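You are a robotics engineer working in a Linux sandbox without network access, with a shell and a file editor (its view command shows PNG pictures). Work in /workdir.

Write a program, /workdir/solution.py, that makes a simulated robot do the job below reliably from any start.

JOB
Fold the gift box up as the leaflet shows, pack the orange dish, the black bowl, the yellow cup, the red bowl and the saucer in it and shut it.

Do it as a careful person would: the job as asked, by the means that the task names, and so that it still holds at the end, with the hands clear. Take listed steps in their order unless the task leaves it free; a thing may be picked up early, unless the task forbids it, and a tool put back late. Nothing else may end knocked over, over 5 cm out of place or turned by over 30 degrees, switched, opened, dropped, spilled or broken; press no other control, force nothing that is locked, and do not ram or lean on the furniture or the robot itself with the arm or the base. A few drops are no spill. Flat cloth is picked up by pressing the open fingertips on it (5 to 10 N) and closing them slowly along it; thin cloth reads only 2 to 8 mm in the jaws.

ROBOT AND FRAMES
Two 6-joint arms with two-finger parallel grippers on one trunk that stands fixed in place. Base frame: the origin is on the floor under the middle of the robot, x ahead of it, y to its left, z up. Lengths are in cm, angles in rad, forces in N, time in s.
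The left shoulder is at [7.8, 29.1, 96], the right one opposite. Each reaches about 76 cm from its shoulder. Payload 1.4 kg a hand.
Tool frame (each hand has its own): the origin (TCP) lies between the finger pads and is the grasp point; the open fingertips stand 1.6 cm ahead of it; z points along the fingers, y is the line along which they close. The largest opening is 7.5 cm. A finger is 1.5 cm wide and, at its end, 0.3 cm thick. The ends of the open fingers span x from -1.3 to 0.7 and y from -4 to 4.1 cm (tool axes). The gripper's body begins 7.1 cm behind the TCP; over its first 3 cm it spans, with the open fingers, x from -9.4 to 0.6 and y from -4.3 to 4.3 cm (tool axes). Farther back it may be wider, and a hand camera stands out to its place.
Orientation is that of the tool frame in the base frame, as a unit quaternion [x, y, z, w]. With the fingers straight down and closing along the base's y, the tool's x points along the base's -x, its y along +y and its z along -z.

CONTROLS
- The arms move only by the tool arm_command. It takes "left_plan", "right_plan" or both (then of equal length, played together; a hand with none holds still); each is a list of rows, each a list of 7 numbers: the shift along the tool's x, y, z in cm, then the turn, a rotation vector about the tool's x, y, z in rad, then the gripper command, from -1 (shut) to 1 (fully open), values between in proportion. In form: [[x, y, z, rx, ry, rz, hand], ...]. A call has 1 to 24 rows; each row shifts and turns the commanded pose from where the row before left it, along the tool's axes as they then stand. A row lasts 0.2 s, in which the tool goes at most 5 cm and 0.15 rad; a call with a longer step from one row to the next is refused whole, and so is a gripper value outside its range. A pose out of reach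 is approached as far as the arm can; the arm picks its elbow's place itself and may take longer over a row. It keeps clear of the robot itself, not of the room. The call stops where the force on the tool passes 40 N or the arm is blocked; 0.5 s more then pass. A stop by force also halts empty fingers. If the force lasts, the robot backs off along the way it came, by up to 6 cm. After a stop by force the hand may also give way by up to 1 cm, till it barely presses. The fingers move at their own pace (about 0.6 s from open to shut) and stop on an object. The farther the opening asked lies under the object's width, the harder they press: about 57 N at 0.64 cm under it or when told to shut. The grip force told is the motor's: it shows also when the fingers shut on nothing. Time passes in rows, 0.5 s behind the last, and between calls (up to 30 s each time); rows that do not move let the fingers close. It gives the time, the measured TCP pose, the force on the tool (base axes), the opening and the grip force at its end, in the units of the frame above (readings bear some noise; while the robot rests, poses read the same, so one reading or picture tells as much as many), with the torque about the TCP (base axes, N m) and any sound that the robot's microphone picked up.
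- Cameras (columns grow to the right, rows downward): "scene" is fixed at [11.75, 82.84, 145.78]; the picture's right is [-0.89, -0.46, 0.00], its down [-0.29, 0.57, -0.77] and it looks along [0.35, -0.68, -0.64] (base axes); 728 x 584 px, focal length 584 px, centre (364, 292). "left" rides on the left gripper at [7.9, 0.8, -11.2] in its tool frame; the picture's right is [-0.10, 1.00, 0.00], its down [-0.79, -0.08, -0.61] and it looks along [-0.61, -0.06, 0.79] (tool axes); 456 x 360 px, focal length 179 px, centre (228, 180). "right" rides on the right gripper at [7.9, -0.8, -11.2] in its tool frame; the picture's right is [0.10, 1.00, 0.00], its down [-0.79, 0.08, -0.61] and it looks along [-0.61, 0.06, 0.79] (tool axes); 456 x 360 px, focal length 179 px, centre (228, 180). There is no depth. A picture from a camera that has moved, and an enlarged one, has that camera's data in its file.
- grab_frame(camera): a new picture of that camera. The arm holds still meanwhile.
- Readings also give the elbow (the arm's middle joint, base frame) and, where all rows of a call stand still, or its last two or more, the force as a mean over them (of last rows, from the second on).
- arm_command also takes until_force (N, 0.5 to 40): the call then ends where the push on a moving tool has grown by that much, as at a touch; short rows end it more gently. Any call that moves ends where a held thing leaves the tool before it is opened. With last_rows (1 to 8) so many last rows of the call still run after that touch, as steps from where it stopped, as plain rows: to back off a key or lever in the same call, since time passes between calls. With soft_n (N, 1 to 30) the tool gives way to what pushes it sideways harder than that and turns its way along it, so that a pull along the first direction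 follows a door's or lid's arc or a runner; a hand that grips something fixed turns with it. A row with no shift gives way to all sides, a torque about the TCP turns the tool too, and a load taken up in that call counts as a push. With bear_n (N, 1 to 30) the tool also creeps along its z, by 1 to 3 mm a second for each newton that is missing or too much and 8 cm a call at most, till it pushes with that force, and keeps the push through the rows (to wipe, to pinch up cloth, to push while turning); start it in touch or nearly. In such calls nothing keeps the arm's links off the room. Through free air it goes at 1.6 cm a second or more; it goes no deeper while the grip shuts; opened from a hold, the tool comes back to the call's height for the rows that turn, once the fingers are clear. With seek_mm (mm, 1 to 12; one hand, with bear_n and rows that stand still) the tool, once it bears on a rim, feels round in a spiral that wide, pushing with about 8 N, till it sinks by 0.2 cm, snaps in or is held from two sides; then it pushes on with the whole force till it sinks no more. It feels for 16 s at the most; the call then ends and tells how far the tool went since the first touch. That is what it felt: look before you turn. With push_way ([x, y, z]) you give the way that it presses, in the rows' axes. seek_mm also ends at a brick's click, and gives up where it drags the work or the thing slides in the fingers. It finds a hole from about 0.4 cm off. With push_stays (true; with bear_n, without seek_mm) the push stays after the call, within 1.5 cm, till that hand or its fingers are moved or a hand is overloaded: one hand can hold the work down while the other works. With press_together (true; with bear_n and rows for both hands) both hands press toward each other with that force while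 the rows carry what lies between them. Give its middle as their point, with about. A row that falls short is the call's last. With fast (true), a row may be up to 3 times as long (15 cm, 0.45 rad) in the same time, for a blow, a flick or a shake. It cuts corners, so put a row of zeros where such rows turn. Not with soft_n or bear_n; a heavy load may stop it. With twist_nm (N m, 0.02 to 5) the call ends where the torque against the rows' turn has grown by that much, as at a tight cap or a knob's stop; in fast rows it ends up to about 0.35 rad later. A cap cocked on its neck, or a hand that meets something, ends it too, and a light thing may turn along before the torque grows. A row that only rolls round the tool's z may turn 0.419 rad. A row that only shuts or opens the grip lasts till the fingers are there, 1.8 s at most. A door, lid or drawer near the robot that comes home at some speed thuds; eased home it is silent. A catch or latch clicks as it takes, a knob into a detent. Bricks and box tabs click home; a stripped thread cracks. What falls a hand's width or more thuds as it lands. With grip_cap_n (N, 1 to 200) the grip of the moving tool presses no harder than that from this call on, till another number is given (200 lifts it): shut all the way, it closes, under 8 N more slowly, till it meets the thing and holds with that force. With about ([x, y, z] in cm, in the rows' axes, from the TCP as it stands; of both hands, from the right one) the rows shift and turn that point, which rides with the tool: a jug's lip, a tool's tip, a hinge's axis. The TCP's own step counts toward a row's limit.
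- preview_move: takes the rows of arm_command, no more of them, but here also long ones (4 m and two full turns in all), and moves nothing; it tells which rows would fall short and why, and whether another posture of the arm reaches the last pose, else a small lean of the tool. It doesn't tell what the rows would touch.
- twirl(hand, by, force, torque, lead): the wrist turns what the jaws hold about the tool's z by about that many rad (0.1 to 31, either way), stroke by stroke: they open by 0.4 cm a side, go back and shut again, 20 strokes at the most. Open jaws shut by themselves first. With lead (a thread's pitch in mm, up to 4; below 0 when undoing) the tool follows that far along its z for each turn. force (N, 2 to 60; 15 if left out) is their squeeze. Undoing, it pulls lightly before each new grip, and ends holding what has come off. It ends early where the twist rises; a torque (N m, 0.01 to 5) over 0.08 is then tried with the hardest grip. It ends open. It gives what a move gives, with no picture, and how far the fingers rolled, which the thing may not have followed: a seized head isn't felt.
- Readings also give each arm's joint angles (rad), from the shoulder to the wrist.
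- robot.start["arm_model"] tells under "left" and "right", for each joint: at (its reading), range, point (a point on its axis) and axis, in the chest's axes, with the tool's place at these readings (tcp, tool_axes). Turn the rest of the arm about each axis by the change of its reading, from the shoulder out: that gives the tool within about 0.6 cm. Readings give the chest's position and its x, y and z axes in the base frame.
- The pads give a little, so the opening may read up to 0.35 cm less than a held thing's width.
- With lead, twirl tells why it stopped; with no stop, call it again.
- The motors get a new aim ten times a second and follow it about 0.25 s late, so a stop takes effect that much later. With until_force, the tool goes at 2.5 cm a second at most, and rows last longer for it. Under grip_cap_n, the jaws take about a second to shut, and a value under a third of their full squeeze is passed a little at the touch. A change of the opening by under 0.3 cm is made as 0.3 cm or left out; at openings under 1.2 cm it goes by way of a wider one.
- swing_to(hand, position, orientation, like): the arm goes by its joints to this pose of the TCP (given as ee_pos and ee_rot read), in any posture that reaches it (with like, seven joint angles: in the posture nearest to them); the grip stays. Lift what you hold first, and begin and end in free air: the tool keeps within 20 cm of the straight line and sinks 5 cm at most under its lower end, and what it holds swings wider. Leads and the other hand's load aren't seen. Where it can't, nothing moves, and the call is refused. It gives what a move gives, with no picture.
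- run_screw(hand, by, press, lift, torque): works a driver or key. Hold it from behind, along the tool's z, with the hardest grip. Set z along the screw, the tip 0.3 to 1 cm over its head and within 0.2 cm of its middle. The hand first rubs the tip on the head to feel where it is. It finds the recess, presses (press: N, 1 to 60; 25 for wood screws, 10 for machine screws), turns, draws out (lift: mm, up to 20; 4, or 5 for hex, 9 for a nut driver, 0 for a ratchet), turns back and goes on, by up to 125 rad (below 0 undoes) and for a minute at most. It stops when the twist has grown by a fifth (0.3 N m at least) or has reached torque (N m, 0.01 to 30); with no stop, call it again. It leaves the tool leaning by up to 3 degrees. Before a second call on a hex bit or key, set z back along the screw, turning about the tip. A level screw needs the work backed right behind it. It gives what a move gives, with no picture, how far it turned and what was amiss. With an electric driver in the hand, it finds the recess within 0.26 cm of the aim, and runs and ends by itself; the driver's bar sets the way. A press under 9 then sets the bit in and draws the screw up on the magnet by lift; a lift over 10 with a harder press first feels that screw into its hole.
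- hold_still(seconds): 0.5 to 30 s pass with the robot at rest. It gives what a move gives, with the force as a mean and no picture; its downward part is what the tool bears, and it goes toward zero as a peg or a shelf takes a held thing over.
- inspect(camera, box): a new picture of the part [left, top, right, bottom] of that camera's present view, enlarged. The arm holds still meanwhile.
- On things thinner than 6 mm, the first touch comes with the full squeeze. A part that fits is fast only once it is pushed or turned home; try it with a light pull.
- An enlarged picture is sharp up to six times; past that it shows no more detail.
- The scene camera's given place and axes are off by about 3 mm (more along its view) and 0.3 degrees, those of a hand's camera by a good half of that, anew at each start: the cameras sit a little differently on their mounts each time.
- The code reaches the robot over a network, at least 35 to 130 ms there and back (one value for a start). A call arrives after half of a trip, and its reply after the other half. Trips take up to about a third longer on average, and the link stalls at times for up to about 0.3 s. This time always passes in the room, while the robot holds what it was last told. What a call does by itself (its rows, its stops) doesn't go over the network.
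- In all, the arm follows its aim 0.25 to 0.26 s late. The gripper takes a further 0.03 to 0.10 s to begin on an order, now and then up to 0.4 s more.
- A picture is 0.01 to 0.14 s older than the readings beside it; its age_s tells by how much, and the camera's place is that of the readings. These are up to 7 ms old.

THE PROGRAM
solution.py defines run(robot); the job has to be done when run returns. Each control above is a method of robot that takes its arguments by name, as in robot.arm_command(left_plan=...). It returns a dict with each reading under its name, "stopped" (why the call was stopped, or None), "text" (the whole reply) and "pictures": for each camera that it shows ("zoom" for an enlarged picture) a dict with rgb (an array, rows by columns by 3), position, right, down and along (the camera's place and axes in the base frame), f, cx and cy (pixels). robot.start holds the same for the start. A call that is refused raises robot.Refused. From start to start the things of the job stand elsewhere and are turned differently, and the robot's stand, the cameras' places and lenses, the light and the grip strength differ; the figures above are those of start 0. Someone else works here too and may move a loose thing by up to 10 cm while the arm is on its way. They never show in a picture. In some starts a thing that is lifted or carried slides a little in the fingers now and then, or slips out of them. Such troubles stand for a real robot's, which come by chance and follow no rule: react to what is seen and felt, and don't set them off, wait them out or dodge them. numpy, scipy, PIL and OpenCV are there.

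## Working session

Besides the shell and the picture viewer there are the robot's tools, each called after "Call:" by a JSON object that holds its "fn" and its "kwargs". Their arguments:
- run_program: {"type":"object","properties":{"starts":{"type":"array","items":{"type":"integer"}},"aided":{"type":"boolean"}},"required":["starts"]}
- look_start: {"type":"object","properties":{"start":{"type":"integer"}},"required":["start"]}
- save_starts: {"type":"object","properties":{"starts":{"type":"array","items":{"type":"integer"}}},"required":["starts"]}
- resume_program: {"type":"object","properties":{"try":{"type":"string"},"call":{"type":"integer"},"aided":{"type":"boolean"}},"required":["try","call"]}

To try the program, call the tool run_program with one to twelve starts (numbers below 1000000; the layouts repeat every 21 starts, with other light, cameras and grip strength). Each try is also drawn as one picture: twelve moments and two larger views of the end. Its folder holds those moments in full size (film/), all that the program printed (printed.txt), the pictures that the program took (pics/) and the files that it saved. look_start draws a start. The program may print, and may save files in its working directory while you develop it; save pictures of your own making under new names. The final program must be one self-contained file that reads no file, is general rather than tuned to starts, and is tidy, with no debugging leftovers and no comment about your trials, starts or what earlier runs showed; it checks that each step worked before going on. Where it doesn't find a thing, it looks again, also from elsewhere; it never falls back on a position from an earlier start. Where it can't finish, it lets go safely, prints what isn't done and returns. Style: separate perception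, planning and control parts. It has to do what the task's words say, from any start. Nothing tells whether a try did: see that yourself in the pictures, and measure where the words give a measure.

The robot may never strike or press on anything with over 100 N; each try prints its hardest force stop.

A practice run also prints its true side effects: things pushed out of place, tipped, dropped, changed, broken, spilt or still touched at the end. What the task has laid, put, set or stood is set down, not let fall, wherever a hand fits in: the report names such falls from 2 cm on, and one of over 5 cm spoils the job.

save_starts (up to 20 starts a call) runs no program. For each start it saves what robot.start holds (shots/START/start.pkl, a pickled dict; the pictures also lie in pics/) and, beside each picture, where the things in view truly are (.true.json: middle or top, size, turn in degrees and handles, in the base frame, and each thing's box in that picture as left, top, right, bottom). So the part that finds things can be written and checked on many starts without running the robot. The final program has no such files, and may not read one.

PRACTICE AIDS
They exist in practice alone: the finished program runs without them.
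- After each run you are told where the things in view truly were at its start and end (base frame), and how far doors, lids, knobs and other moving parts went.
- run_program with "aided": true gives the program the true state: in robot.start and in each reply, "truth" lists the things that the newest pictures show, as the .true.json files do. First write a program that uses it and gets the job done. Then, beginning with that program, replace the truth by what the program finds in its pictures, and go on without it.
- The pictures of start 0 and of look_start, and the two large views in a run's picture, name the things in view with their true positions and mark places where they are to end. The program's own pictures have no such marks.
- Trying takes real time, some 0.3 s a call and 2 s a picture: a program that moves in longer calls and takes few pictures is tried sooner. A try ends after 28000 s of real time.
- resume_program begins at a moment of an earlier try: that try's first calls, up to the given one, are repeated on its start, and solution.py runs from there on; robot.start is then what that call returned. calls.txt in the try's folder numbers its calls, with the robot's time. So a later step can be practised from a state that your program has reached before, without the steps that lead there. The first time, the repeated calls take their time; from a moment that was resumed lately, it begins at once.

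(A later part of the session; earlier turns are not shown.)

```bash
cd /workdir && ls && wc -l src/*.py dev/*.py dev/*.sh && cat src/d_plan.py
```

```text
__pycache__
dev
pics
runs
shots
solution.py
src
start0
tmp
    74 src/a_head.py
   301 src/b_models.py
   402 src/c_see.py
   707 src/d_plan.py
   226 src/e_control.py
   318 src/f_job.py
    19 dev/base0.py
   119 dev/dbg.py
    87 dev/exp.py
    49 dev/kin.py
    19 dev/lib.py
    38 dev/off.py
    12 dev/pics.py
    22 dev/util.py
     7 dev/mk.sh
    17 dev/v.sh
  2417 total


# ======================================================================================
# Planning: the hand's poses for each operation
# ======================================================================================

NO_FORCE = np.zeros(3)


class Goal:
    """Where a point of the tool is truly to be, and the force it is to exert there."""

    def __init__(self, point, rot, at=TIP, opening=None, force=NO_FORCE, moment=NO_FORCE):
        self.point, self.rot, self.at = np.asarray(point, float), rot, np.asarray(at, float)
        self.opening, self.force, self.moment = opening, np.asarray(force, float), np.asarray(moment, float)

    @property
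    def tcp(self):
        return self.point - self.rot @ self.at

    def but(self, shift=NO_FORCE, **changes):
        values = {**vars(self), **changes}
        values["point"] = values["point"] + shift
        return Goal(**values)

    def backed(self, distance):
        return self.but(-distance * self.rot[:, 2])

    def toward(self, other, part):
        """The goal a part of the way to another one."""
        start = self.tcp + self.rot @ other.at
        moment = self.moment + np.cross(self.point - start, self.force)
        return Goal(start + part * (other.point - start),
                    self.rot @ turn(part * rotvec_of(self.rot.T @ other.rot)), other.at,
                    other.opening, self.force + part * (other.force - self.force), moment + part * (other.moment - moment))


def unloaded(goal):
    return goal.but(force=NO_FORCE, moment=NO_FORCE)


class Section:
    """The cross-section of a crease at a place along it, with a hand that stands across it.

    The hand can be either way round (flip), lean along the crease and roll about it.
    """

    def __init__(self, box, name, along, flip, lean, roll=0.0):
        at, self.axis, self.out, self.up = box.hinge(creases_of(name)[0])
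        self.name, self.rest, self.roll = name, box.fold(name), roll
        self.origin = at + along * self.axis
        self.link = PANELS["wall top"].length if name == "inner wall" else 0.0
        self.length = INNER_WALL_DEPTH if name == "inner wall" else PANELS[name].length
        self.upright = turn(self.out * lean) @ axes(-self.up, flip * self.axis)
        self.outer = vec(0, np.sign(self.upright[:, 1] @ self.out), 0)
        self.corner = 0.5 * abs(math.sin(lean))         # a leaning fingertip's corner is lower by this

    def spin(self, angle):
        return turn(self.axis * angle)

    def on_panel(self, angle, out, up=0.0):
        return (self.origin + self.link * self.spin(angle / 2) @ self.out
                + self.spin(angle) @ (out * self.out + up * self.up))

    def edge(self, angle):
        """The outer corner of the panel's free edge."""
        return self.on_panel(angle, self.length, -CARD / 2)

    @property
    def span(self):
        """How far out the edge lies when the panel is at rest."""
        return (self.edge(self.rest) - self.origin) @ self.out

    def pinch(self, angle, width, opening, press=0.0, thrust=0.0, beside=0.0):
        """One fingertip on the card near the crease, the other width away at the edge, turned with the panel."""
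        foot = self.span + beside - width
        height = CARD / 2 + max(0.0, foot) * math.tan(self.rest)
        level = -math.atan2(height + CARD / 2, width)
        spin = self.spin(angle - self.rest)
        point = self.origin + spin @ (foot * self.out + (height + self.corner) * self.up)
        force = -press * UP - thrust * self.out
        moment = crease_moment(self.name, angle, self.rest) * self.axis + np.cross(self.origin - point, force)
        return Goal(point, spin @ self.spin(level) @ self.upright, TIP - self.outer * width / 2, opening, force, moment)

    def fork(self, angle, bite, press=0.0, inner_gap=0.0, outer_gap=0.0):
        """The jaws astride the panel, holding it at an angle unless there are gaps."""
        roll = max(0.0, angle - SQUARE)
        slant = angle - roll
        width = (bite * math.cos(slant) + CARD) / math.sin(slant)
        opening = min(width + inner_gap + outer_gap, FULL_OPENING)
        tip = self.edge(angle) + self.spin(roll) @ ((outer_gap - opening / 2) * self.out
                                                    + (self.corner - bite) * self.up)
        if inner_gap:
            return Goal(tip, self.spin(roll) @ self.upright, TIP, opening)
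        moment = crease_moment(self.name, angle, self.rest) * self.axis + np.cross(tip - self.origin, press * UP)
        return Goal(tip, self.spin(roll) @ self.upright, TIP, max(0.0, width - 0.35), -press * UP, moment)

    def clamp(self, angle, foot, roll, press, thrust, gap=0.0):
        """One fingertip on the card a foot inside the crease, the other finger holding the panel over at an angle."""
        low, slant = CARD / 2 + 0.25 * math.sin(roll), angle - roll
        if slant < SQUARE:
            width = self.length * math.cos(slant) + CARD / 2 + foot * math.cos(roll) - low * math.sin(roll)
        else:
            width = (CARD / 2 + foot * math.sin(angle) + low * math.cos(angle)) / math.sin(slant)
        width = min(width + gap, FULL_OPENING)
        point = self.origin - foot * self.out + (low + self.corner) * self.up
        moment = crease_moment(self.name, angle, self.rest) * self.axis
        return Goal(point, self.spin(roll) @ self.upright, TIP - self.outer * width / 2, width,
                    -press * UP - thrust * self.out, moment)

    def grip(self, angle, out, opening=0.0):
        """The jaws flat on the panel's faces, their tips that far out from the crease."""
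        moment = 0.0 if opening else crease_moment(self.name, angle, self.rest)
        return Goal(self.on_panel(angle, out), self.spin(angle - SQUARE) @ self.upright, TIP, opening,
                    moment=moment * self.axis)


INNER_WALL_DEPTH = 4.88         # between the tabs
LEANS = np.arange(-40, 41, 10) * DEG


class Hold:
    """Presses the box onto the table with shut fingers."""

    touched = []
    opening, hover = 0.0, 1.0

    def __init__(self, spots, press):
        self.spots, self.press = spots, press

    def styles(self, box):
        leans = [vec(0, 0, 0)] + [rz(a) @ vec(22 * DEG, 0, 0) for a in np.arange(8) * 45 * DEG]
        lying = card_points(box.placed(0, 0, 0))
        lying = cKDTree(lying[lying[:, 2] < TABLE + 0.4, :2])
        spots = [spot for spot in self.spots if lying.query(spot)[0] < 0.9]
        return itertools.product(spots, leans, np.arange(6) * 60 * DEG)

    def awkwardness(self, style):
        return 0.5 * np.linalg.norm(style[1])

    def support(self, box, style):
        return [box.point((*style[0], 0))]

    def goals(self, box, style):
        spot, lean, spin = style
        rot = box.rot @ turn(lean) @ axes(-UP, rz(spin)[:, 0])
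        return [Goal(box.point((*spot, CARD)), rot, TIP, 0.0, -self.press * UP)]


class Steady(Hold):
    """Keeps the box from sliding and tipping, with the front wall between the jaws."""

    touched = ["front wall", "wall top", "inner wall", "near front ear", "far front ear"]
    opening, hover = 2.6, 0.0

    def __init__(self):
        super().__init__([(x, -8.33) for x in (-4, 0, 4)], 8.0)

    def styles(self, box):
        return itertools.product(self.spots, [vec(0, lean, 0) for lean in LEANS], (0, math.pi))

    def goals(self, box, style):
        spot, lean, spin = style
        rot = box.rot @ turn(lean) @ axes(-UP, rz(spin)[:, 0])
        return [Goal(box.point((*spot, 3.4)), rot, TIP, 0.0, -self.press * UP)]


class Operation:
    """Something that one hand does to a panel, with the other holding the box down if need be."""

    holding = None

    def __init__(self, name, peak):
        self.name, self.peak = name, peak
        self.panel = panel = PANELS[creases_of(name)[0]]
        rim = (PANELS[name].outline - panel.hinge[:2]) @ np.column_stack([panel.outward[:2], panel.axis[:2]])
        edge = rim[rim[:, 0] > rim[:, 0].max() - 0.01, 1]
        self.places = (-1.5, 0, 1.5) if name == "inner wall" else np.linspace(edge.min() + 2.5, edge.max() - 2.5, 3)

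    def section(self, box, style):
        return Section(box, self.name, *style)

    def angles(self, box):
        return np.linspace(box.fold(self.name), self.peak, 4)

    def shapes(self, box):
        return [box.folded(self.name, angle) for angle in self.angles(box)]

    @property
    def touched(self):
        """The panels that the fingers may touch."""
        return creases_of(self.name)

    def styles(self, box):
        return itertools.product(self.places, (1, -1), LEANS)

    def awkwardness(self, style):
        return abs(style[2]) + 0.02 * abs(style[0])

    def ready(self, goal, distance):
        """Where the hand waits before its first goal."""
        return unloaded(goal).but(distance * UP)


class Prise(Operation):
    """Lifts a panel off the table: one fingertip presses by the crease, the other takes the edge, the hand rolls."""

    PRESS, THRUST = 19.0, 4.0

    def section(self, box, style):
        crease = super().section(box, style)
        crease.origin, crease.link = crease.origin + crease.link * crease.out, 0.0
        return crease

    def styles(self, box):
        return itertools.product(self.places, (1, -1), LEANS[1:-1])

    def awkwardness(self, style):
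        return 1.5 * abs(style[2]) + 0.02 * abs(style[0])

    def support(self, box, style):
        crease = self.section(box, style)
        return [crease.origin, crease.edge(0) + crease.out]

    def angles(self, box):
        return [box.fold(self.name), self.peak]

    def goals(self, box, style):
        crease = self.section(box, style)
        return [self.landing(crease, 1.0), self.rolled(crease, self.peak, crease.span - 0.3)]

    def landing(self, crease, gap):
        """Both fingertips pressed down, the outer one on the table, a gap away from the edge."""
        width = crease.span + 1.6 * gap - 0.15
        goal = crease.pinch(crease.rest, width, width - 0.1, self.PRESS, (1 - gap) * self.THRUST / 2, gap)
        return goal.but(moment=goal.moment - self.PRESS / 2 * width * crease.axis)

    def rolled(self, crease, angle, width):
        eased = ((angle - crease.rest) / (42 * DEG)) ** 2
        return crease.pinch(angle, width, width - 0.1, self.PRESS - 6 * eased, self.THRUST * (1 - eased))


class Bend(Operation):
    """Folds a raised panel with one hand: the jaws close astride its edge and roll about the crease."""

    PRESS = 8.0

    def support(self, box, style):
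        crease = self.section(box, style)
        return [crease.origin + k * crease.axis for k in (-2, 2)]

    def bite(self, crease):
        return float(np.clip((crease.edge(crease.rest) - crease.origin) @ crease.up - 0.2, 1.3, 2.6))

    def angles(self, box):
        return [max(box.fold(self.name), 20 * DEG), min(SQUARE, self.peak), self.peak]

    def goals(self, box, style):
        crease = self.section(box, style)
        first, *others = self.angles(box)
        return [crease.fork(first, self.bite(crease), 0, 0.7, 0.7)] + [
            crease.fork(angle, self.bite(crease), self.PRESS) for angle in others]


class Flatten(Operation):
    """Folds an upright panel far over, so that it stays upright: one fingertip presses inside it, and the jaws close."""

    PRESS, THRUST = 18.0, 3.5

    def styles(self, box):
        return itertools.product(self.places, (1, -1), LEANS[1:-1], vec(28, 36, 45) * DEG)

    def awkwardness(self, style):
        return abs(style[2]) + 0.02 * abs(style[0]) + 2 * (45 * DEG - style[3])

    def support(self, box, style):
        crease = self.section(box, style)
        return [crease.origin, crease.origin - self.foot(crease) * crease.out]

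    def foot(self, crease):
        return min(4.6, FULL_OPENING - 0.75 - crease.length * math.cos(crease.rest - 6 * DEG))

    def goal(self, crease, angle, gap=0.0):
        roll = float(np.interp(angle / DEG, (65, 115), (6 * DEG, crease.roll)))
        thrust = self.THRUST * crease_moment(self.name, angle, crease.rest) / self.panel.strength
        return crease.clamp(angle, self.foot(crease), roll, self.PRESS, thrust, gap)

    def stroke(self, crease, first):
        """Goals up to the peak, as far apart as the jaws' least step."""
        goals = [self.goal(crease, self.peak)]
        for angle in steps(self.peak, first, DEG):
            goal = self.goal(crease, angle)
            if goal.opening > goals[-1].opening + 0.31:
                goals.append(goal)
        return goals[::-1]

    def goals(self, box, style):
        crease = self.section(box, style)
        first, *others = self.angles(box)
        return [self.goal(crease, first, 0.6)] + [self.goal(crease, angle) for angle in others]


class Swing(Operation):
    """Folds an ear: the jaws take it from above and turn about its upright crease."""

    OUT, BITE, AHEAD = 4.2, 1.6, 22 * DEG
    holding = Hold([(-4, -4), (4, -4), (-4, 4), (4, 4), (0, 17), (0, 25), (0, -16.5)], 14.0)

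    def styles(self, box):
        upward = np.sign(box.hinge(self.name)[1][2])
        return itertools.product([upward * (2.27 - self.BITE)], (1, -1), upward * SQUARE + LEANS[2:-2])

    def awkwardness(self, style):
        return abs(abs(style[2]) - SQUARE)

    def support(self, box, style):
        return [box.point((0, 0, 0))]

    def goals(self, box, style):
        crease = self.section(box, style)
        return [self.astride(crease, 3.2)] + [crease.grip(angle, self.OUT, 0.3) for angle in self.angles(box)[1:]]

    def astride(self, crease, opening):
        """The jaws start a little ahead in their turn, as the wrist's range is short."""
        goal = crease.grip(crease.rest, self.OUT, opening)
        return goal.but(rot=crease.spin(self.AHEAD) @ goal.rot)


class Raise(Operation):
    """Pushes the front wall up, with a fingertip at the edge of the inner wall."""

    holding = Hold([(x, y) for x in (-3.5, 0, 3.5) for y in (0, 4)], 18.0)
    touched = ["front wall", "wall top", "inner wall", "near front ear", "far front ear"]
    OUT, ROLL = 2.4, -25 * DEG

    def __init__(self, peak=130 * DEG):
        super().__init__("inner wall", peak)

    def styles(self, box):
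        return itertools.product(self.places, (1, -1), LEANS[2:-2])

    def support(self, box, style):
        return [box.point((x, -8, 0)) for x in (-4, 4)]

    def stages(self, box):
        """Rows of the front wall's, wall top's and inner wall's angles, and the push inward and downward."""
        return [(*self.rest(box), 2, 0), (4, 6, 26, 3, -3), (20, 9, 34, 3, -2.5), (90, 8, 36, 3, 1)]
< truncated lines 375-406 >
...)
        inward, down = self.stage(box, angle)[3:]
        return Goal(tip, wall.spin(roll) @ wall.upright, TIP - wall.outer * opening / 2, opening,
                    -inward * wall.out - down * UP)

    def goals(self, box, style):
        first, *others = [self.goal(box, style, angle) for angle in self.angles(box)]
        return [first.but(box.rot @ vec(0, -1.5, 0))] + others


class Break(Operation):
    """Folds the narrow wall top, which wouldn't give before the inner wall does, in jaws that reach down to its crease."""

    touched = Raise.touched
    TILT, FRONT = 45 * DEG, 38 * DEG

    def __init__(self):
        super().__init__("inner wall", SQUARE + self.TILT - self.FRONT)

    def styles(self, box):
        return itertools.product(self.places, (1, -1), LEANS[2:-2])

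    def support(self, box, style):
        return [box.point((x, -8, 0)) for x in (-4, 4)]

    def shape(self, box, angle):
        front = np.interp(angle, (self.peak - 25 * DEG, self.peak), (box.fold("front wall"), self.FRONT))
        return box.copy(**{"front wall": front, "wall top": angle - box.angles["inner wall"]})

    def shapes(self, box):
        return [self.shape(box, angle) for angle in self.angles(box)]

    def goal(self, box, style, angle):
        """The inner fingertip just under the crease, the jaws at an angle to the front wall."""
        shape = self.shape(box, angle)
        crease = self.section(shape, style)
        moment = 19.0 * min(1.0, (angle - box.fold("inner wall")) / (10 * DEG))
        return Goal(crease.origin + CARD / 2 * crease.up - 0.2 * crease.out + crease.corner * UP,
                    crease.spin(angle - SQUARE) @ crease.upright, TIP - crease.outer * 0.3, 0.0,
                    -moment / 5.1 / math.cos(shape.fold("front wall")) * UP, moment * crease.axis)

    def astride(self, box, style, angle, opening):
        return unloaded(self.goal(box, style, angle)).but(opening=opening)

    def goals(self, box, style):
        first, *others = self.angles(box)
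        return [self.astride(box, style, first, 2.2)] + [self.goal(box, style, angle) for angle in others]


class Tuck(Raise):
    """Rolls the inner wall over the ears with one finger, then pinches both walls till the tabs are home."""

    holding = Hold([(0, 4), (-3.5, 4), (3.5, 4), (0, 11), (0, 17)], 16.0)
    OUT = 2.9

    def __init__(self):
        super().__init__(3 * SQUARE)

    def stages(self, box):
        front, top, inner = self.rest(box)
        return [(front, top, inner, 1, 0), (75, top + 10, inner + 8, 3, 1.5), (88, top + 22, inner + 14, 3, 4),
                (90, 92, 55, 2, 6), (90, 85, 95, 0, 7)]

    def roll(self, angle):
        return float(np.interp(angle / DEG, (200, 255), (self.ROLL, 0)))

    def opening(self, angle, snug):
        return float(np.interp(angle / DEG, (172, 192), (5.6, snug)))


class Lift(Operation):
    """Folds the back wall up, lifting the lid by a wing."""

    holding = Steady()
    touched = ["near wing", "far wing"]
    OUT, FLEX = 2.2, 14 * DEG

    def __init__(self, peak=46 * DEG):
        super().__init__("back wall", peak)

    def styles(self, box):
        for name, onward in zip(self.touched, (1, -1)):
            yield from itertools.product([name], onward * vec(0, 2), (1, -1), onward * vec(20, 30, 40, 50) * DEG, (1.0, 0.6))

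    def awkwardness(self, style):
        return abs(abs(style[3]) - self.peak / 2) + 1 - style[4]

    def support(self, box, style):
        return [box.point((0, 0, 0))]

    def shape(self, box, angle):
        flex = self.FLEX * min(1.0, (angle - box.fold("back wall")) / (13 * DEG))
        return box.copy(**{"back wall": angle, "lid": box.fold("lid") + flex})

    def shapes(self, box):
        return [self.shape(box, angle) for angle in self.angles(box)]

    def goal(self, box, style, angle, opening=0.0):
        name, along, flip, lean, follow = style
        shape = self.shape(box, angle)
        lag = (1 - follow) * (shape.fold("back wall") + shape.fold("lid"))
        wing = Section(shape, name, along, flip, lean + math.copysign(lag, lean))
        goal = wing.grip(wing.rest, self.OUT, opening)
        return goal if opening else goal.but(force=1.6 * wing.up)

    def goals(self, box, style):
        first, *others = self.angles(box)
        return [self.goal(box, style, first, 2.4)] + [self.goal(box, style, angle) for angle in others]


class Shut(Operation):
    """Pushes the raised lid over and down with shut fingers."""

    holding = Steady()
    touched = ["lid", "flap"]
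    BITE, HELD = 2.6, 115 * DEG

    def __init__(self):
        super().__init__("lid", math.pi)

    def styles(self, box):
        return itertools.product((-3, 0, 3), (1, -1), LEANS[1:-1], vec(-25, -33, -40) * DEG)

    def support(self, box, style):
        return [box.point((0, 0, 0))]

    def shape(self, box, angle):
        rest = box.fold("back wall") + box.fold("lid")
        back = min(SQUARE, box.fold("back wall") + 0.75 * (angle - rest))
        return box.copy(**{"back wall": back, "lid": angle - back})

    def angles(self, box):
        return np.linspace(box.fold("back wall") + box.fold("lid"), self.HELD, 4)

    def shapes(self, box):
        return [self.shape(box, angle) for angle in self.angles(box)]

    def goal(self, box, style, angle):
        """One finger behind the lid, the other ahead of the flap, where it keeps the box from sliding away."""
        wall = Section(box, "back wall", *style)
        corner = self.shape(box, angle).hinge("flap")[0] + style[0] * wall.axis
        finger = wall.spin(max(angle, SQUARE + wall.roll))
        opening = float(np.interp(angle / DEG, (85, 110), (5.6, 3.2)))
        caged = np.interp(angle, (self.HELD - 10 * DEG, self.HELD), (0, 1))
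        force = 1.5 * (1 - caged) * wall.spin(angle)[:, 2] - caged * 1.4 / max(0.35, -math.cos(angle)) * UP
        return Goal(corner - finger @ (self.BITE * wall.out + CARD / 2 * UP), wall.spin(wall.roll) @ wall.upright,
                    TIP + wall.outer * opening / 2, opening, force)

    def goals(self, box, style):
        first, *others = [self.goal(box, style, angle) for angle in self.angles(box)]
        return [first.but(-0.8 * first.force / 1.5)] + others + [self.goal(box, style, a * DEG) for a in (145, 180)]

    def ready(self, goal, distance):
        return unloaded(goal).backed(distance)


# ======================================================================================
# Planning: reach, clearance, routes and the place of the box
# ======================================================================================
# A margin is positive when all is well; one unit is about a centimetre or a tenth of a radian.

HAND_PARTS = hand_hulls(0.0)[4:]
HAND_PLANES = [np.unique(ConvexHull(part).equations.round(5), axis=0) for part in HAND_PARTS]
PLATFORM_FRONT, PLATFORM_TOP = 16.3, 89.0
BENT_ELBOW = 0.68
AMPLE = 1.5


def hand_margin(goal, points, gripped):
    """Clearance of the hand from the table and from points, of which some may be between the jaws."""
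    local = (points - goal.tcp) @ goal.rot
    from_finger = np.column_stack([local[:, 0], np.abs(local[:, 1]) - goal.opening / 2, local[:, 2]])[~gripped]
    margin = AMPLE
    for k, planes in enumerate(HAND_PLANES):
        near = from_finger if k < 4 else local
        if len(near):
            margin = min(margin, (near @ planes[:, :3].T + planes[:, 3]).max(1).min() - (0.15 if k < 2 else 0.5))
    for k, hull in enumerate(hand_hulls(goal.opening)):
        if k not in (0, 4):
            margin = min(margin, (hull @ goal.rot[2]).min() + goal.tcp[2] - TABLE - (0.5 if k in (1, 5) else 1.0))
    return margin


def posture_margin(q):
    return np.minimum(10 * joint_margin(q) - 1, np.nan_to_num(10 * (q[..., 2] - BENT_ELBOW), nan=-9))


class Places:
    """Many places of the box at once, as rows of x, y and yaw."""

    def __init__(self, rows):
        self.rows = np.array(rows, float)
        out, side = arm_plane(self.rows[:, 2])
        self.rot = np.stack([out, side, 0 * out + UP], -1)
        self.shift = self.rows * vec(1, 1, 0)

    def points(self, point):
        return self.rot @ point + self.shift

    def postures(self, hand, goal):
        """Joint angles at a goal of the box frame, and those to command for its load."""
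        q = inverse(hand, self.points(goal.tcp), self.rot @ goal.rot)
        return q, q + give(hand, q, self.points(goal.point), self.rot @ goal.force, self.rot @ goal.moment)

    def reach_margin(self, hand, goals):
        margins = []
        for goal in goals:
            q, command = self.postures(hand, goal)
            wrist_lag = np.nan_to_num(np.linalg.norm((command - q)[:, 3:], axis=1))
            margins += [posture_margin(q), 10 * joint_margin(command), 20 * (0.28 - wrist_lag)]
        return np.min(margins, 0)


def balls_margin(first, second):
    """The least gap between each posture's balls and a set of other balls."""
    (centres, radii), (others, other_radii) = first, second
    gaps = np.linalg.norm(centres[..., None, :] - others.reshape(-1, 3), axis=-1)
    return (gaps - radii[:, None] - np.resize(other_radii, gaps.shape[-1])).min((-1, -2))


def platform_margin(balls):
    centres, radii = balls
    beyond = np.maximum(centres[..., [0, 2]] - vec(PLATFORM_FRONT, PLATFORM_TOP), 0)
    return (np.linalg.norm(beyond, axis=-1) - radii)[..., :-4].min(-1) - 1.5


class Way:
    """One way of doing an operation, with its goals in the box frame."""

    def __init__(self, hand, style, goals, support, margin, awkwardness):
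        self.hand, self.style, self.goals, self.support = hand, style, goals, support
        self.margin, self.awkwardness = margin, awkwardness
        self.holder = None


class Planner:
    def __init__(self, room):
        self.room = room

    def room_margin(self, balls, tree):
        """Clearance of postures from the robot's platform and from a tree of points."""
        centres, radii = balls
        return np.minimum(platform_margin(balls), (tree.query(centres, distance_upper_bound=15)[0] - radii).min(-1))

    def ways(self, operation, box, shapes=None):
        """The ways in which a hand keeps clear of the box itself."""
        box = box.placed(0, 0, 0)
        clouds = []
        for shape in shapes or operation.shapes(box):
            points = card_points(shape.placed(0, 0, 0))
            raised = points[:, 2] > TABLE + 0.6
            gripped = np.isin(CARD_PANEL, [NAMES.index(name) for name in operation.touched])
            clouds.append((points[raised], gripped[raised]))
        ways = []
        for style in operation.styles(box):
            goals = operation.goals(box, style)
            margin = min(hand_margin(goal, *cloud) for goal, cloud in zip(itertools.cycle(goals), clouds))
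            if margin > 0:
                ways += [Way(hand, style, goals, operation.support(box, style), margin, operation.awkwardness(style))
                         for hand in HANDS]
        return ways

    def way_margin(self, way, places):
        support = np.min([self.room.table_margin(places.points(point)) for point in way.support], 0)
        return np.minimum(np.minimum(places.reach_margin(way.hand, way.goals), support - 1), way.margin)

    def ranked(self, ways, box):
        """The ways that are open where the box stands, with their margins and balls, likely best first."""
        place = Places([(box.x, box.y, box.yaw)])
        rated = [(self.way_margin(way, place)[0], way) for way in ways]
        tree = cKDTree(self.room.obstacles())
        found = []
        for margin, way in rated:
            if margin > 0:
                q = np.concatenate([q for goal in way.goals for q in place.postures(way.hand, goal)])
                balls = arm_balls(way.hand, q, max(goal.opening for goal in way.goals))
                margin = min(margin, self.room_margin((balls[0][::2], balls[1]), tree).min(), platform_margin(balls).min())
                if margin > 0:
                    found.append((margin, way, balls))
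        return sorted(found, key=lambda row: row[1].awkwardness - row[0])

    def choose(self, operation, box):
        """The best way of doing an operation where the box stands, or None."""
        workers = self.ranked(self.ways(operation, box), box)
        if not operation.holding or not workers:
            return workers[0][1] if workers else None
        holders = self.ranked(self.ways(operation.holding, box, operation.shapes(box)), box)
        best, best_score = None, -math.inf
        for (margin, way, balls), (hold_margin, holder, hold_balls) in itertools.product(workers, holders):
            awkwardness = way.awkwardness + holder.awkwardness
            if holder.hand != way.hand and min(margin, hold_margin) - awkwardness > best_score:
                least = min(margin, hold_margin, balls_margin(balls, hold_balls).min() / 2 - 1.2)
                if least > 0 and least - awkwardness > best_score:
                    best, best_score, way.holder = way, least - awkwardness, holder
        return best

    def route(self, hand, start, end, opening, box, other_balls):
        """Goals that take a hand from one posture to another, clear of everything."""
        points = card_points(box)
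        tree = cKDTree(np.vstack([self.room.obstacles(), points[points[:, 2] > TABLE + 0.6]]))

        def margins(q):
            centres, radii = balls = arm_balls(hand, q, opening)
            return np.min([self.room_margin(balls, tree), (centres[..., 2] - radii).min(-1) - TABLE,
                           balls_margin(balls, other_balls) - 2], 0)

        def lifted(q, height):
            tcp, rot = forward(hand, q)
            raised = inverse(hand, tcp + height * UP, rot)
            return raised if posture_margin(raised) > -0.5 else q - vec(0, height / 50, 0, 0, 0, 0)

        generator = np.random.default_rng(0)
        ends = np.minimum(margins(np.array([start, end])), 2.5) - 0.3
        for attempt in range(400):
            height = (0, 4, 8, 14)[attempt % 4]
            vias = [start, lifted(start, height), lifted(end, height), end]
            if attempt >= 4:
                via = (vias[1] + vias[2]) / 2 + generator.normal(size=6) * min(0.6, 0.1 + attempt / 300)
                if posture_margin(via) < 0:
                    continue
                vias.insert(2, via)
            path = np.array([a + part * (b - a) for a, b in zip(vias, vias[1:])
                             for part in steps(0, 1, 0.07 / (np.abs((b - a) * vec(1, 1, 1, 0.6, 0.6, 0.6)).max() + 1e-6))])
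            tcps, rots = forward(hand, path)
            wanted = np.min([ends[k] + 0.3 * np.linalg.norm(tcps - forward(hand, q)[0], axis=1)
                             for k, q in enumerate((start, end))], 0)
            if (margins(path) >= np.minimum(wanted, 2.5)).all():
                return [Goal(tcp + rot @ TIP, rot, TIP, opening) for tcp, rot in zip(tcps, rots)]
        raise Failed(f"no clear route for the {hand} hand")
```

```bash
cd /workdir && sed -n 372,410p src/d_plan.py; cat src/a_head.py src/e_control.py
```

```text
    def goal(self, box, style, angle):
        wall, roll = Section(box, "front wall", *style), self.roll(angle)
        corner = self.shape(box, angle).hinge("inner wall")[0] + style[0] * wall.axis
        finger = wall.spin(max(angle, SQUARE + roll))
        tip = corner + wall.spin(angle) @ wall.out * INNER_WALL_DEPTH - finger @ wall.out * (INNER_WALL_DEPTH - self.OUT)
        tip += finger @ wall.out * max(0.0, TABLE + 0.3 - tip[2]) / math.cos(roll) + wall.corner * UP
        tip += np.interp(angle / DEG, (150, 210), (CARD, 0)) * wall.out - finger @ UP * CARD / 2
        opening = self.opening(angle, ((wall.origin - tip) @ wall.out + CARD / 2) / math.cos(roll))
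        inward, down = self.stage(box, angle)[3:]
        return Goal(tip, wall.spin(roll) @ wall.upright, TIP - wall.outer * opening / 2, opening,
                    -inward * wall.out - down * UP)

    def goals(self, box, style):
        first, *others = [self.goal(box, style, angle) for angle in self.angles(box)]
        return [first.but(box.rot @ vec(0, -1.5, 0))] + others


class Break(Operation):
    """Folds the narrow wall top, which wouldn't give before the inner wall does, in jaws that reach down to its crease."""

    touched = Raise.touched
    TILT, FRONT = 45 * DEG, 38 * DEG

    def __init__(self):
        super().__init__("inner wall", SQUARE + self.TILT - self.FRONT)

    def styles(self, box):
        return itertools.product(self.places, (1, -1), LEANS[2:-2])

    def support(self, box, style):
        return [box.point((x, -8, 0)) for x in (-4, 4)]

    def shape(self, box, angle):
        front = np.interp(angle, (self.peak - 25 * DEG, self.peak), (box.fold("front wall"), self.FRONT))
        return box.copy(**{"front wall": front, "wall top": angle - box.angles["inner wall"]})

    def shapes(self, box):
        return [self.shape(box, angle) for angle in self.angles(box)]

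"""Fold a mailer box from its flat blank, pack five dishes in it and shut it.

Parts: models (arm, hand, box), perception, planning, control and the job itself.
Lengths are in cm, forces in N and angles in rad unless a name or a comment says degrees.
"""
import itertools
import math

import cv2
import numpy as np
from scipy.spatial import ConvexHull, cKDTree
from scipy.spatial.transform import Rotation

TABLE = 74.0
UP = np.array([0.0, 0.0, 1.0])
HANDS = {"left": 1.0, "right": -1.0}
OTHER = {"left": "right", "right": "left"}
DEG = math.pi / 180
SQUARE = math.pi / 2


class Failed(Exception):
    """A step of the job could not be done."""


def vec(*values):
    return np.array(values, float)


def unit(v):
    v = np.asarray(v, float)
    return v / np.linalg.norm(v)


def turn(rotvec):
    """Rotation matrix of a rotation vector."""
    return cv2.Rodrigues(np.asarray(rotvec, float))[0]


def rotvec_of(matrix):
    return Rotation.from_matrix(matrix).as_rotvec()


def rx(a):
    return turn((a, 0, 0))


def ry(a):
    return turn((0, a, 0))


def rz(a):
    return turn((0, 0, a))


def axes(z, x):
    """Orientation with the given z axis and its x axis as near to x as can be."""
    z = unit(z)
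    x = unit(np.asarray(x, float) - np.dot(x, z) * z)
    return np.stack([x, np.cross(z, x), z], 1)


def dot(a, b):
    return (a * b).sum(-1)


def steps(first, last, step):
    """Evenly spaced values after first, up to last, at most a step apart."""
    return np.linspace(first, last, math.ceil(abs(last - first) / step + 1e-6) + 1)[1:]


def wrap(a):
    return (a + math.pi) % (2 * math.pi) - math.pi


# ======================================================================================
# Control
# ======================================================================================

class Arm:
    """One arm: turns goals into rows, allowing for its calibration, friction and softness."""

    def __init__(self, hand, belief, reply):
        self.hand, self.belief = hand, belief
        self.q = None
        self.read(reply)
        self.aim = self.q.copy()            # joint angles last commanded
        self.aim_pose = self.read_pose
        self.sag = np.zeros(6)              # lag at rest that is neither friction nor load
        self.heading = np.zeros(6)          # the way each joint last went
        self.grip = self.opening
        self.goal = Goal(self.point(), self.pose()[1])

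    def read(self, reply):
        q = np.array(reply[self.hand + "_joint angles"])[[0, 1, 3, 4, 5, 6]]
        if self.q is not None:
            self.belief.arm_moved(self.hand, q - self.q)
        self.q = q
        self.read_pose = (np.array(reply[self.hand + "_ee_pos"]),
                          Rotation.from_quat(reply[self.hand + "_ee_rot"]).as_matrix())
        self.opening = reply[self.hand + "_opening"]
        self.squeeze = reply[self.hand + "_grasp_force"]
        self.wrench = np.array([*reply[self.hand + "_wrist_force"], *reply[self.hand + "_moment"]])

    @property
    def strain(self):
        """Each joint's lag behind its command: its torque over its stiffness."""
        return self.aim - self.q - self.sag

    def twist_per_state(self):
        return self.belief.arm_twist(self.hand, self.q, self.strain)

    def pose(self):
        """The true TCP and orientation, as far as they are known."""
        twist = self.twist_per_state() @ self.belief.mean
        return self.read_pose[0] + twist[:3], turn(twist[3:]) @ self.read_pose[1]

    def point(self, at=TIP):
        tcp, rot = self.pose()
        return tcp + rot @ at

    def load(self, at=TIP):
        """The force that the tool exerts at a point, from the joints' lag."""
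        tcp, rot = self.read_pose
        per_newton = jacobian(self.hand, self.q, tcp + rot @ at)[:3].T / 100 / JOINT_STIFFNESS[:, None]
        lag = self.strain - JOINT_SLACK * self.heading
        return np.linalg.lstsq(per_newton / JOINT_SLACK[:, None], lag / JOINT_SLACK, rcond=None)[0]

    def lag_for(self, q, goal):
        tcp, rot = forward(self.hand, q)
        return give(self.hand, q, tcp + rot @ goal.at, goal.force, goal.moment)

    def posture(self):
        """The joint angles of a faultless arm that had its tool where this one truly is."""
        q = inverse(self.hand, *self.pose())
        return q if joint_margin(q) > -0.2 else self.q

    def joints_for(self, goal, guess):
        """The readings at which the tool is truly at a goal, and the lag that exerts its load."""
        q = guess
        for _ in range(3):
            lag = self.lag_for(q, goal)
            twist = self.belief.arm_twist(self.hand, q, lag) @ self.belief.mean
            q = inverse(self.hand, goal.tcp - twist[:3], turn(-twist[3:]) @ goal.rot)
            if joint_margin(q) < -0.1:
                raise Failed(f"the {self.hand} hand can't reach {np.round(goal.point)}")
        return q, self.lag_for(q, goal)

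    def waypoints(self, goals, step, turn_step):
        """Goals a row apart, from where the tool is."""
        last = self.goal.but(point=self.point(self.goal.at), rot=self.pose()[1])
        points = []
        for goal in goals:
            distance = np.linalg.norm(goal.point - last.tcp - last.rot @ goal.at)
            count = math.ceil(max(1, distance / step, np.linalg.norm(rotvec_of(last.rot.T @ goal.rot)) / turn_step,
                                  np.linalg.norm(goal.force - last.force) / 6))
            points += [last.toward(goal, (i + 1) / count) for i in range(count)]
            last = goal
        return points

    def aims(self, goals, step, turn_step):
        """Joint commands with finger openings, one a row."""
        q, lag, aims = self.q, self.lag_for(self.q, self.goal), []
        for goal in self.waypoints(goals, step, turn_step):
            q_next, lag_next = self.joints_for(goal, q)
            self.heading = np.where(np.abs(q_next - q) > 0.0015, np.sign(q_next - q),
                                    np.where(np.abs(lag_next - lag) > 0.003, np.sign(lag_next - lag), self.heading))
            q, lag = q_next, lag_next
            if goal.opening is not None:
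                self.grip = goal.opening
            aims.append((q + lag + self.sag + JOINT_SLACK * self.heading, self.grip))
        self.goal = goals[-1]
        return aims

    def rows(self, aims, limit=1):
        rows = []
        for aim, grip in aims:
            self.aim = np.clip(aim, JOINT_LOW, JOINT_HIGH)
            (tcp, rot), (tcp_next, rot_next) = self.aim_pose, forward(self.hand, self.aim)
            spin = rotvec_of(rot.T @ rot_next)
            count = math.ceil(max(1, np.linalg.norm(tcp_next - tcp) / 4.9 / limit, np.linalg.norm(spin) / 0.148 / limit))
            for i in range(count):
                shift = (rot @ turn(spin * i / count)).T @ (tcp_next - tcp) / count
                rows.append([*shift.tolist(), *(spin / count).tolist(),
                             float(np.clip(2 * grip / FULL_OPENING - 1, -1, 1))])
            self.aim_pose = tcp_next, rot_next
        return rows

    def learn_sag(self):
        """After a move through free air, whatever lag friction doesn't explain is sag."""
        self.sag = np.clip(self.aim - self.q - JOINT_SLACK * self.heading, -0.06, 0.06)

    def infer_command(self):
        """The robot has not taken the rows as given; the motors' torque tells where its command is."""
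        self.aim = self.q + self.sag - give(self.hand, self.q, self.read_pose[0], self.wrench[:3], 100 * self.wrench[3:])
        self.aim_pose = forward(self.hand, self.aim)
        self.goal = Goal(self.point(), self.pose()[1], force=self.load())

    def forget_command(self):
        """The robot has set its commanded pose to the measured one."""
        self.aim, self.aim_pose = self.q.copy(), self.read_pose
        self.heading = np.zeros(6)
        self.goal = Goal(self.point(), self.pose()[1])


class Rig:
    """Both arms and the cameras."""

    def __init__(self, robot):
        self.robot = robot
        self.belief = Belief()
        self.arms = {hand: Arm(hand, self.belief, robot.start) for hand in HANDS}
        self.scene_picture = robot.start["pictures"]["scene"]
        self.heard = self.stopped = ""

    @property
    def box(self):
        return self.belief.box

    def call(self, name, **arguments):
        reply = getattr(self.robot, name)(**arguments)
        if "left_joint angles" in reply:
            for arm in self.arms.values():
                arm.read(reply)
        return reply

    def play(self, plans, **options):
        """Sends rows; returns False if the robot stopped them."""
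        length = max(len(rows) for rows in plans.values())
        for rows in plans.values():
            rows += [[0.0] * 6 + rows[-1][6:]] * (length - len(rows))
        for first in range(0, length, 24):
            reply = self.call("arm_command", **options,
                              **{hand + "_plan": rows[first:first + 24] for hand, rows in plans.items()})
            if "out of reach" in reply["text"] and not reply["stopped"]:
                self.stopped = "out of reach"
                for hand in plans:
                    self.arms[hand].infer_command()
                return False
            if reply["stopped"]:
                self.stopped = reply["stopped"]
                for hand in plans:
                    self.arms[hand].forget_command()
                return False
        return True

    def move(self, goals, speed=10.0, free=False, dwell=0, **options):
        """Takes hands through lists of goals at about that many cm a second."""
        plans = {}
        for hand, path in goals.items():
            arm = self.arms[hand]
            aims = arm.aims(path, speed * 0.2, min(0.13, speed * 0.025))
            plans[hand] = arm.rows(aims + aims[-1:] * dwell)
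        done = self.play(plans, **options)
        if free and done:
            for hand in goals:
                self.arms[hand].learn_sag()
        return done

    def settle(self, hand, goal, tolerance=0.25, speed=10.0):
        """Moves through free air and corrects until the tool is at the goal."""
        arm = self.arms[hand]
        for _ in range(3):
            self.move({hand: [goal]}, speed, free=True)
            if (np.linalg.norm(arm.point(goal.at) - goal.point) < tolerance
                    and np.linalg.norm(rotvec_of(arm.pose()[1].T @ goal.rot)) < tolerance / 10):
                break

    def view(self, camera, picture=None):
        """A picture with its camera corrected and the robot's own parts masked."""
        if picture is None:
            picture = self.call("grab_frame", camera=camera)["pictures"][camera]
        if camera == "scene":
            matrix = np.zeros((6, len(self.belief.mean)))
            matrix[:, Belief.SCENE] = np.eye(6)
            view = View(picture, np.array(picture["position"], float), matrix)
        else:
            view = View(picture, self.arms[camera].read_pose[0], self.arms[camera].twist_per_state())
        view.correct(self.belief.mean)
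        for hand, arm in self.arms.items():
            tcp, rot = arm.pose()
            hulls = [hull @ rot.T + tcp for hull in hand_hulls(arm.opening)]
            if hand == camera:
                hulls = hulls[:-2]
            else:
                hulls += link_hulls(hand, arm.q)
            for hull in hulls:
                view.hide(hull, 0.15 if hand == camera else 0.5)
        return view

    def scene_close_up(self, centre, radius):
        """An enlarged view from the scene camera."""
        whole = self.view("scene", self.scene_picture)
        pixel, depth = whole.project(centre)
        height, width = whole.hidden.shape
        half = min(radius * whole.f / depth / height * 2, 1.0) * vec(width, height) / 2
        pixel = np.clip(pixel, half, vec(width, height) - half)
        window = [int(v) for v in (*(pixel - half), *(pixel + half))]
        return self.view("scene", self.call("inspect", camera="scene", box=window)["pictures"]["zoom"])
```

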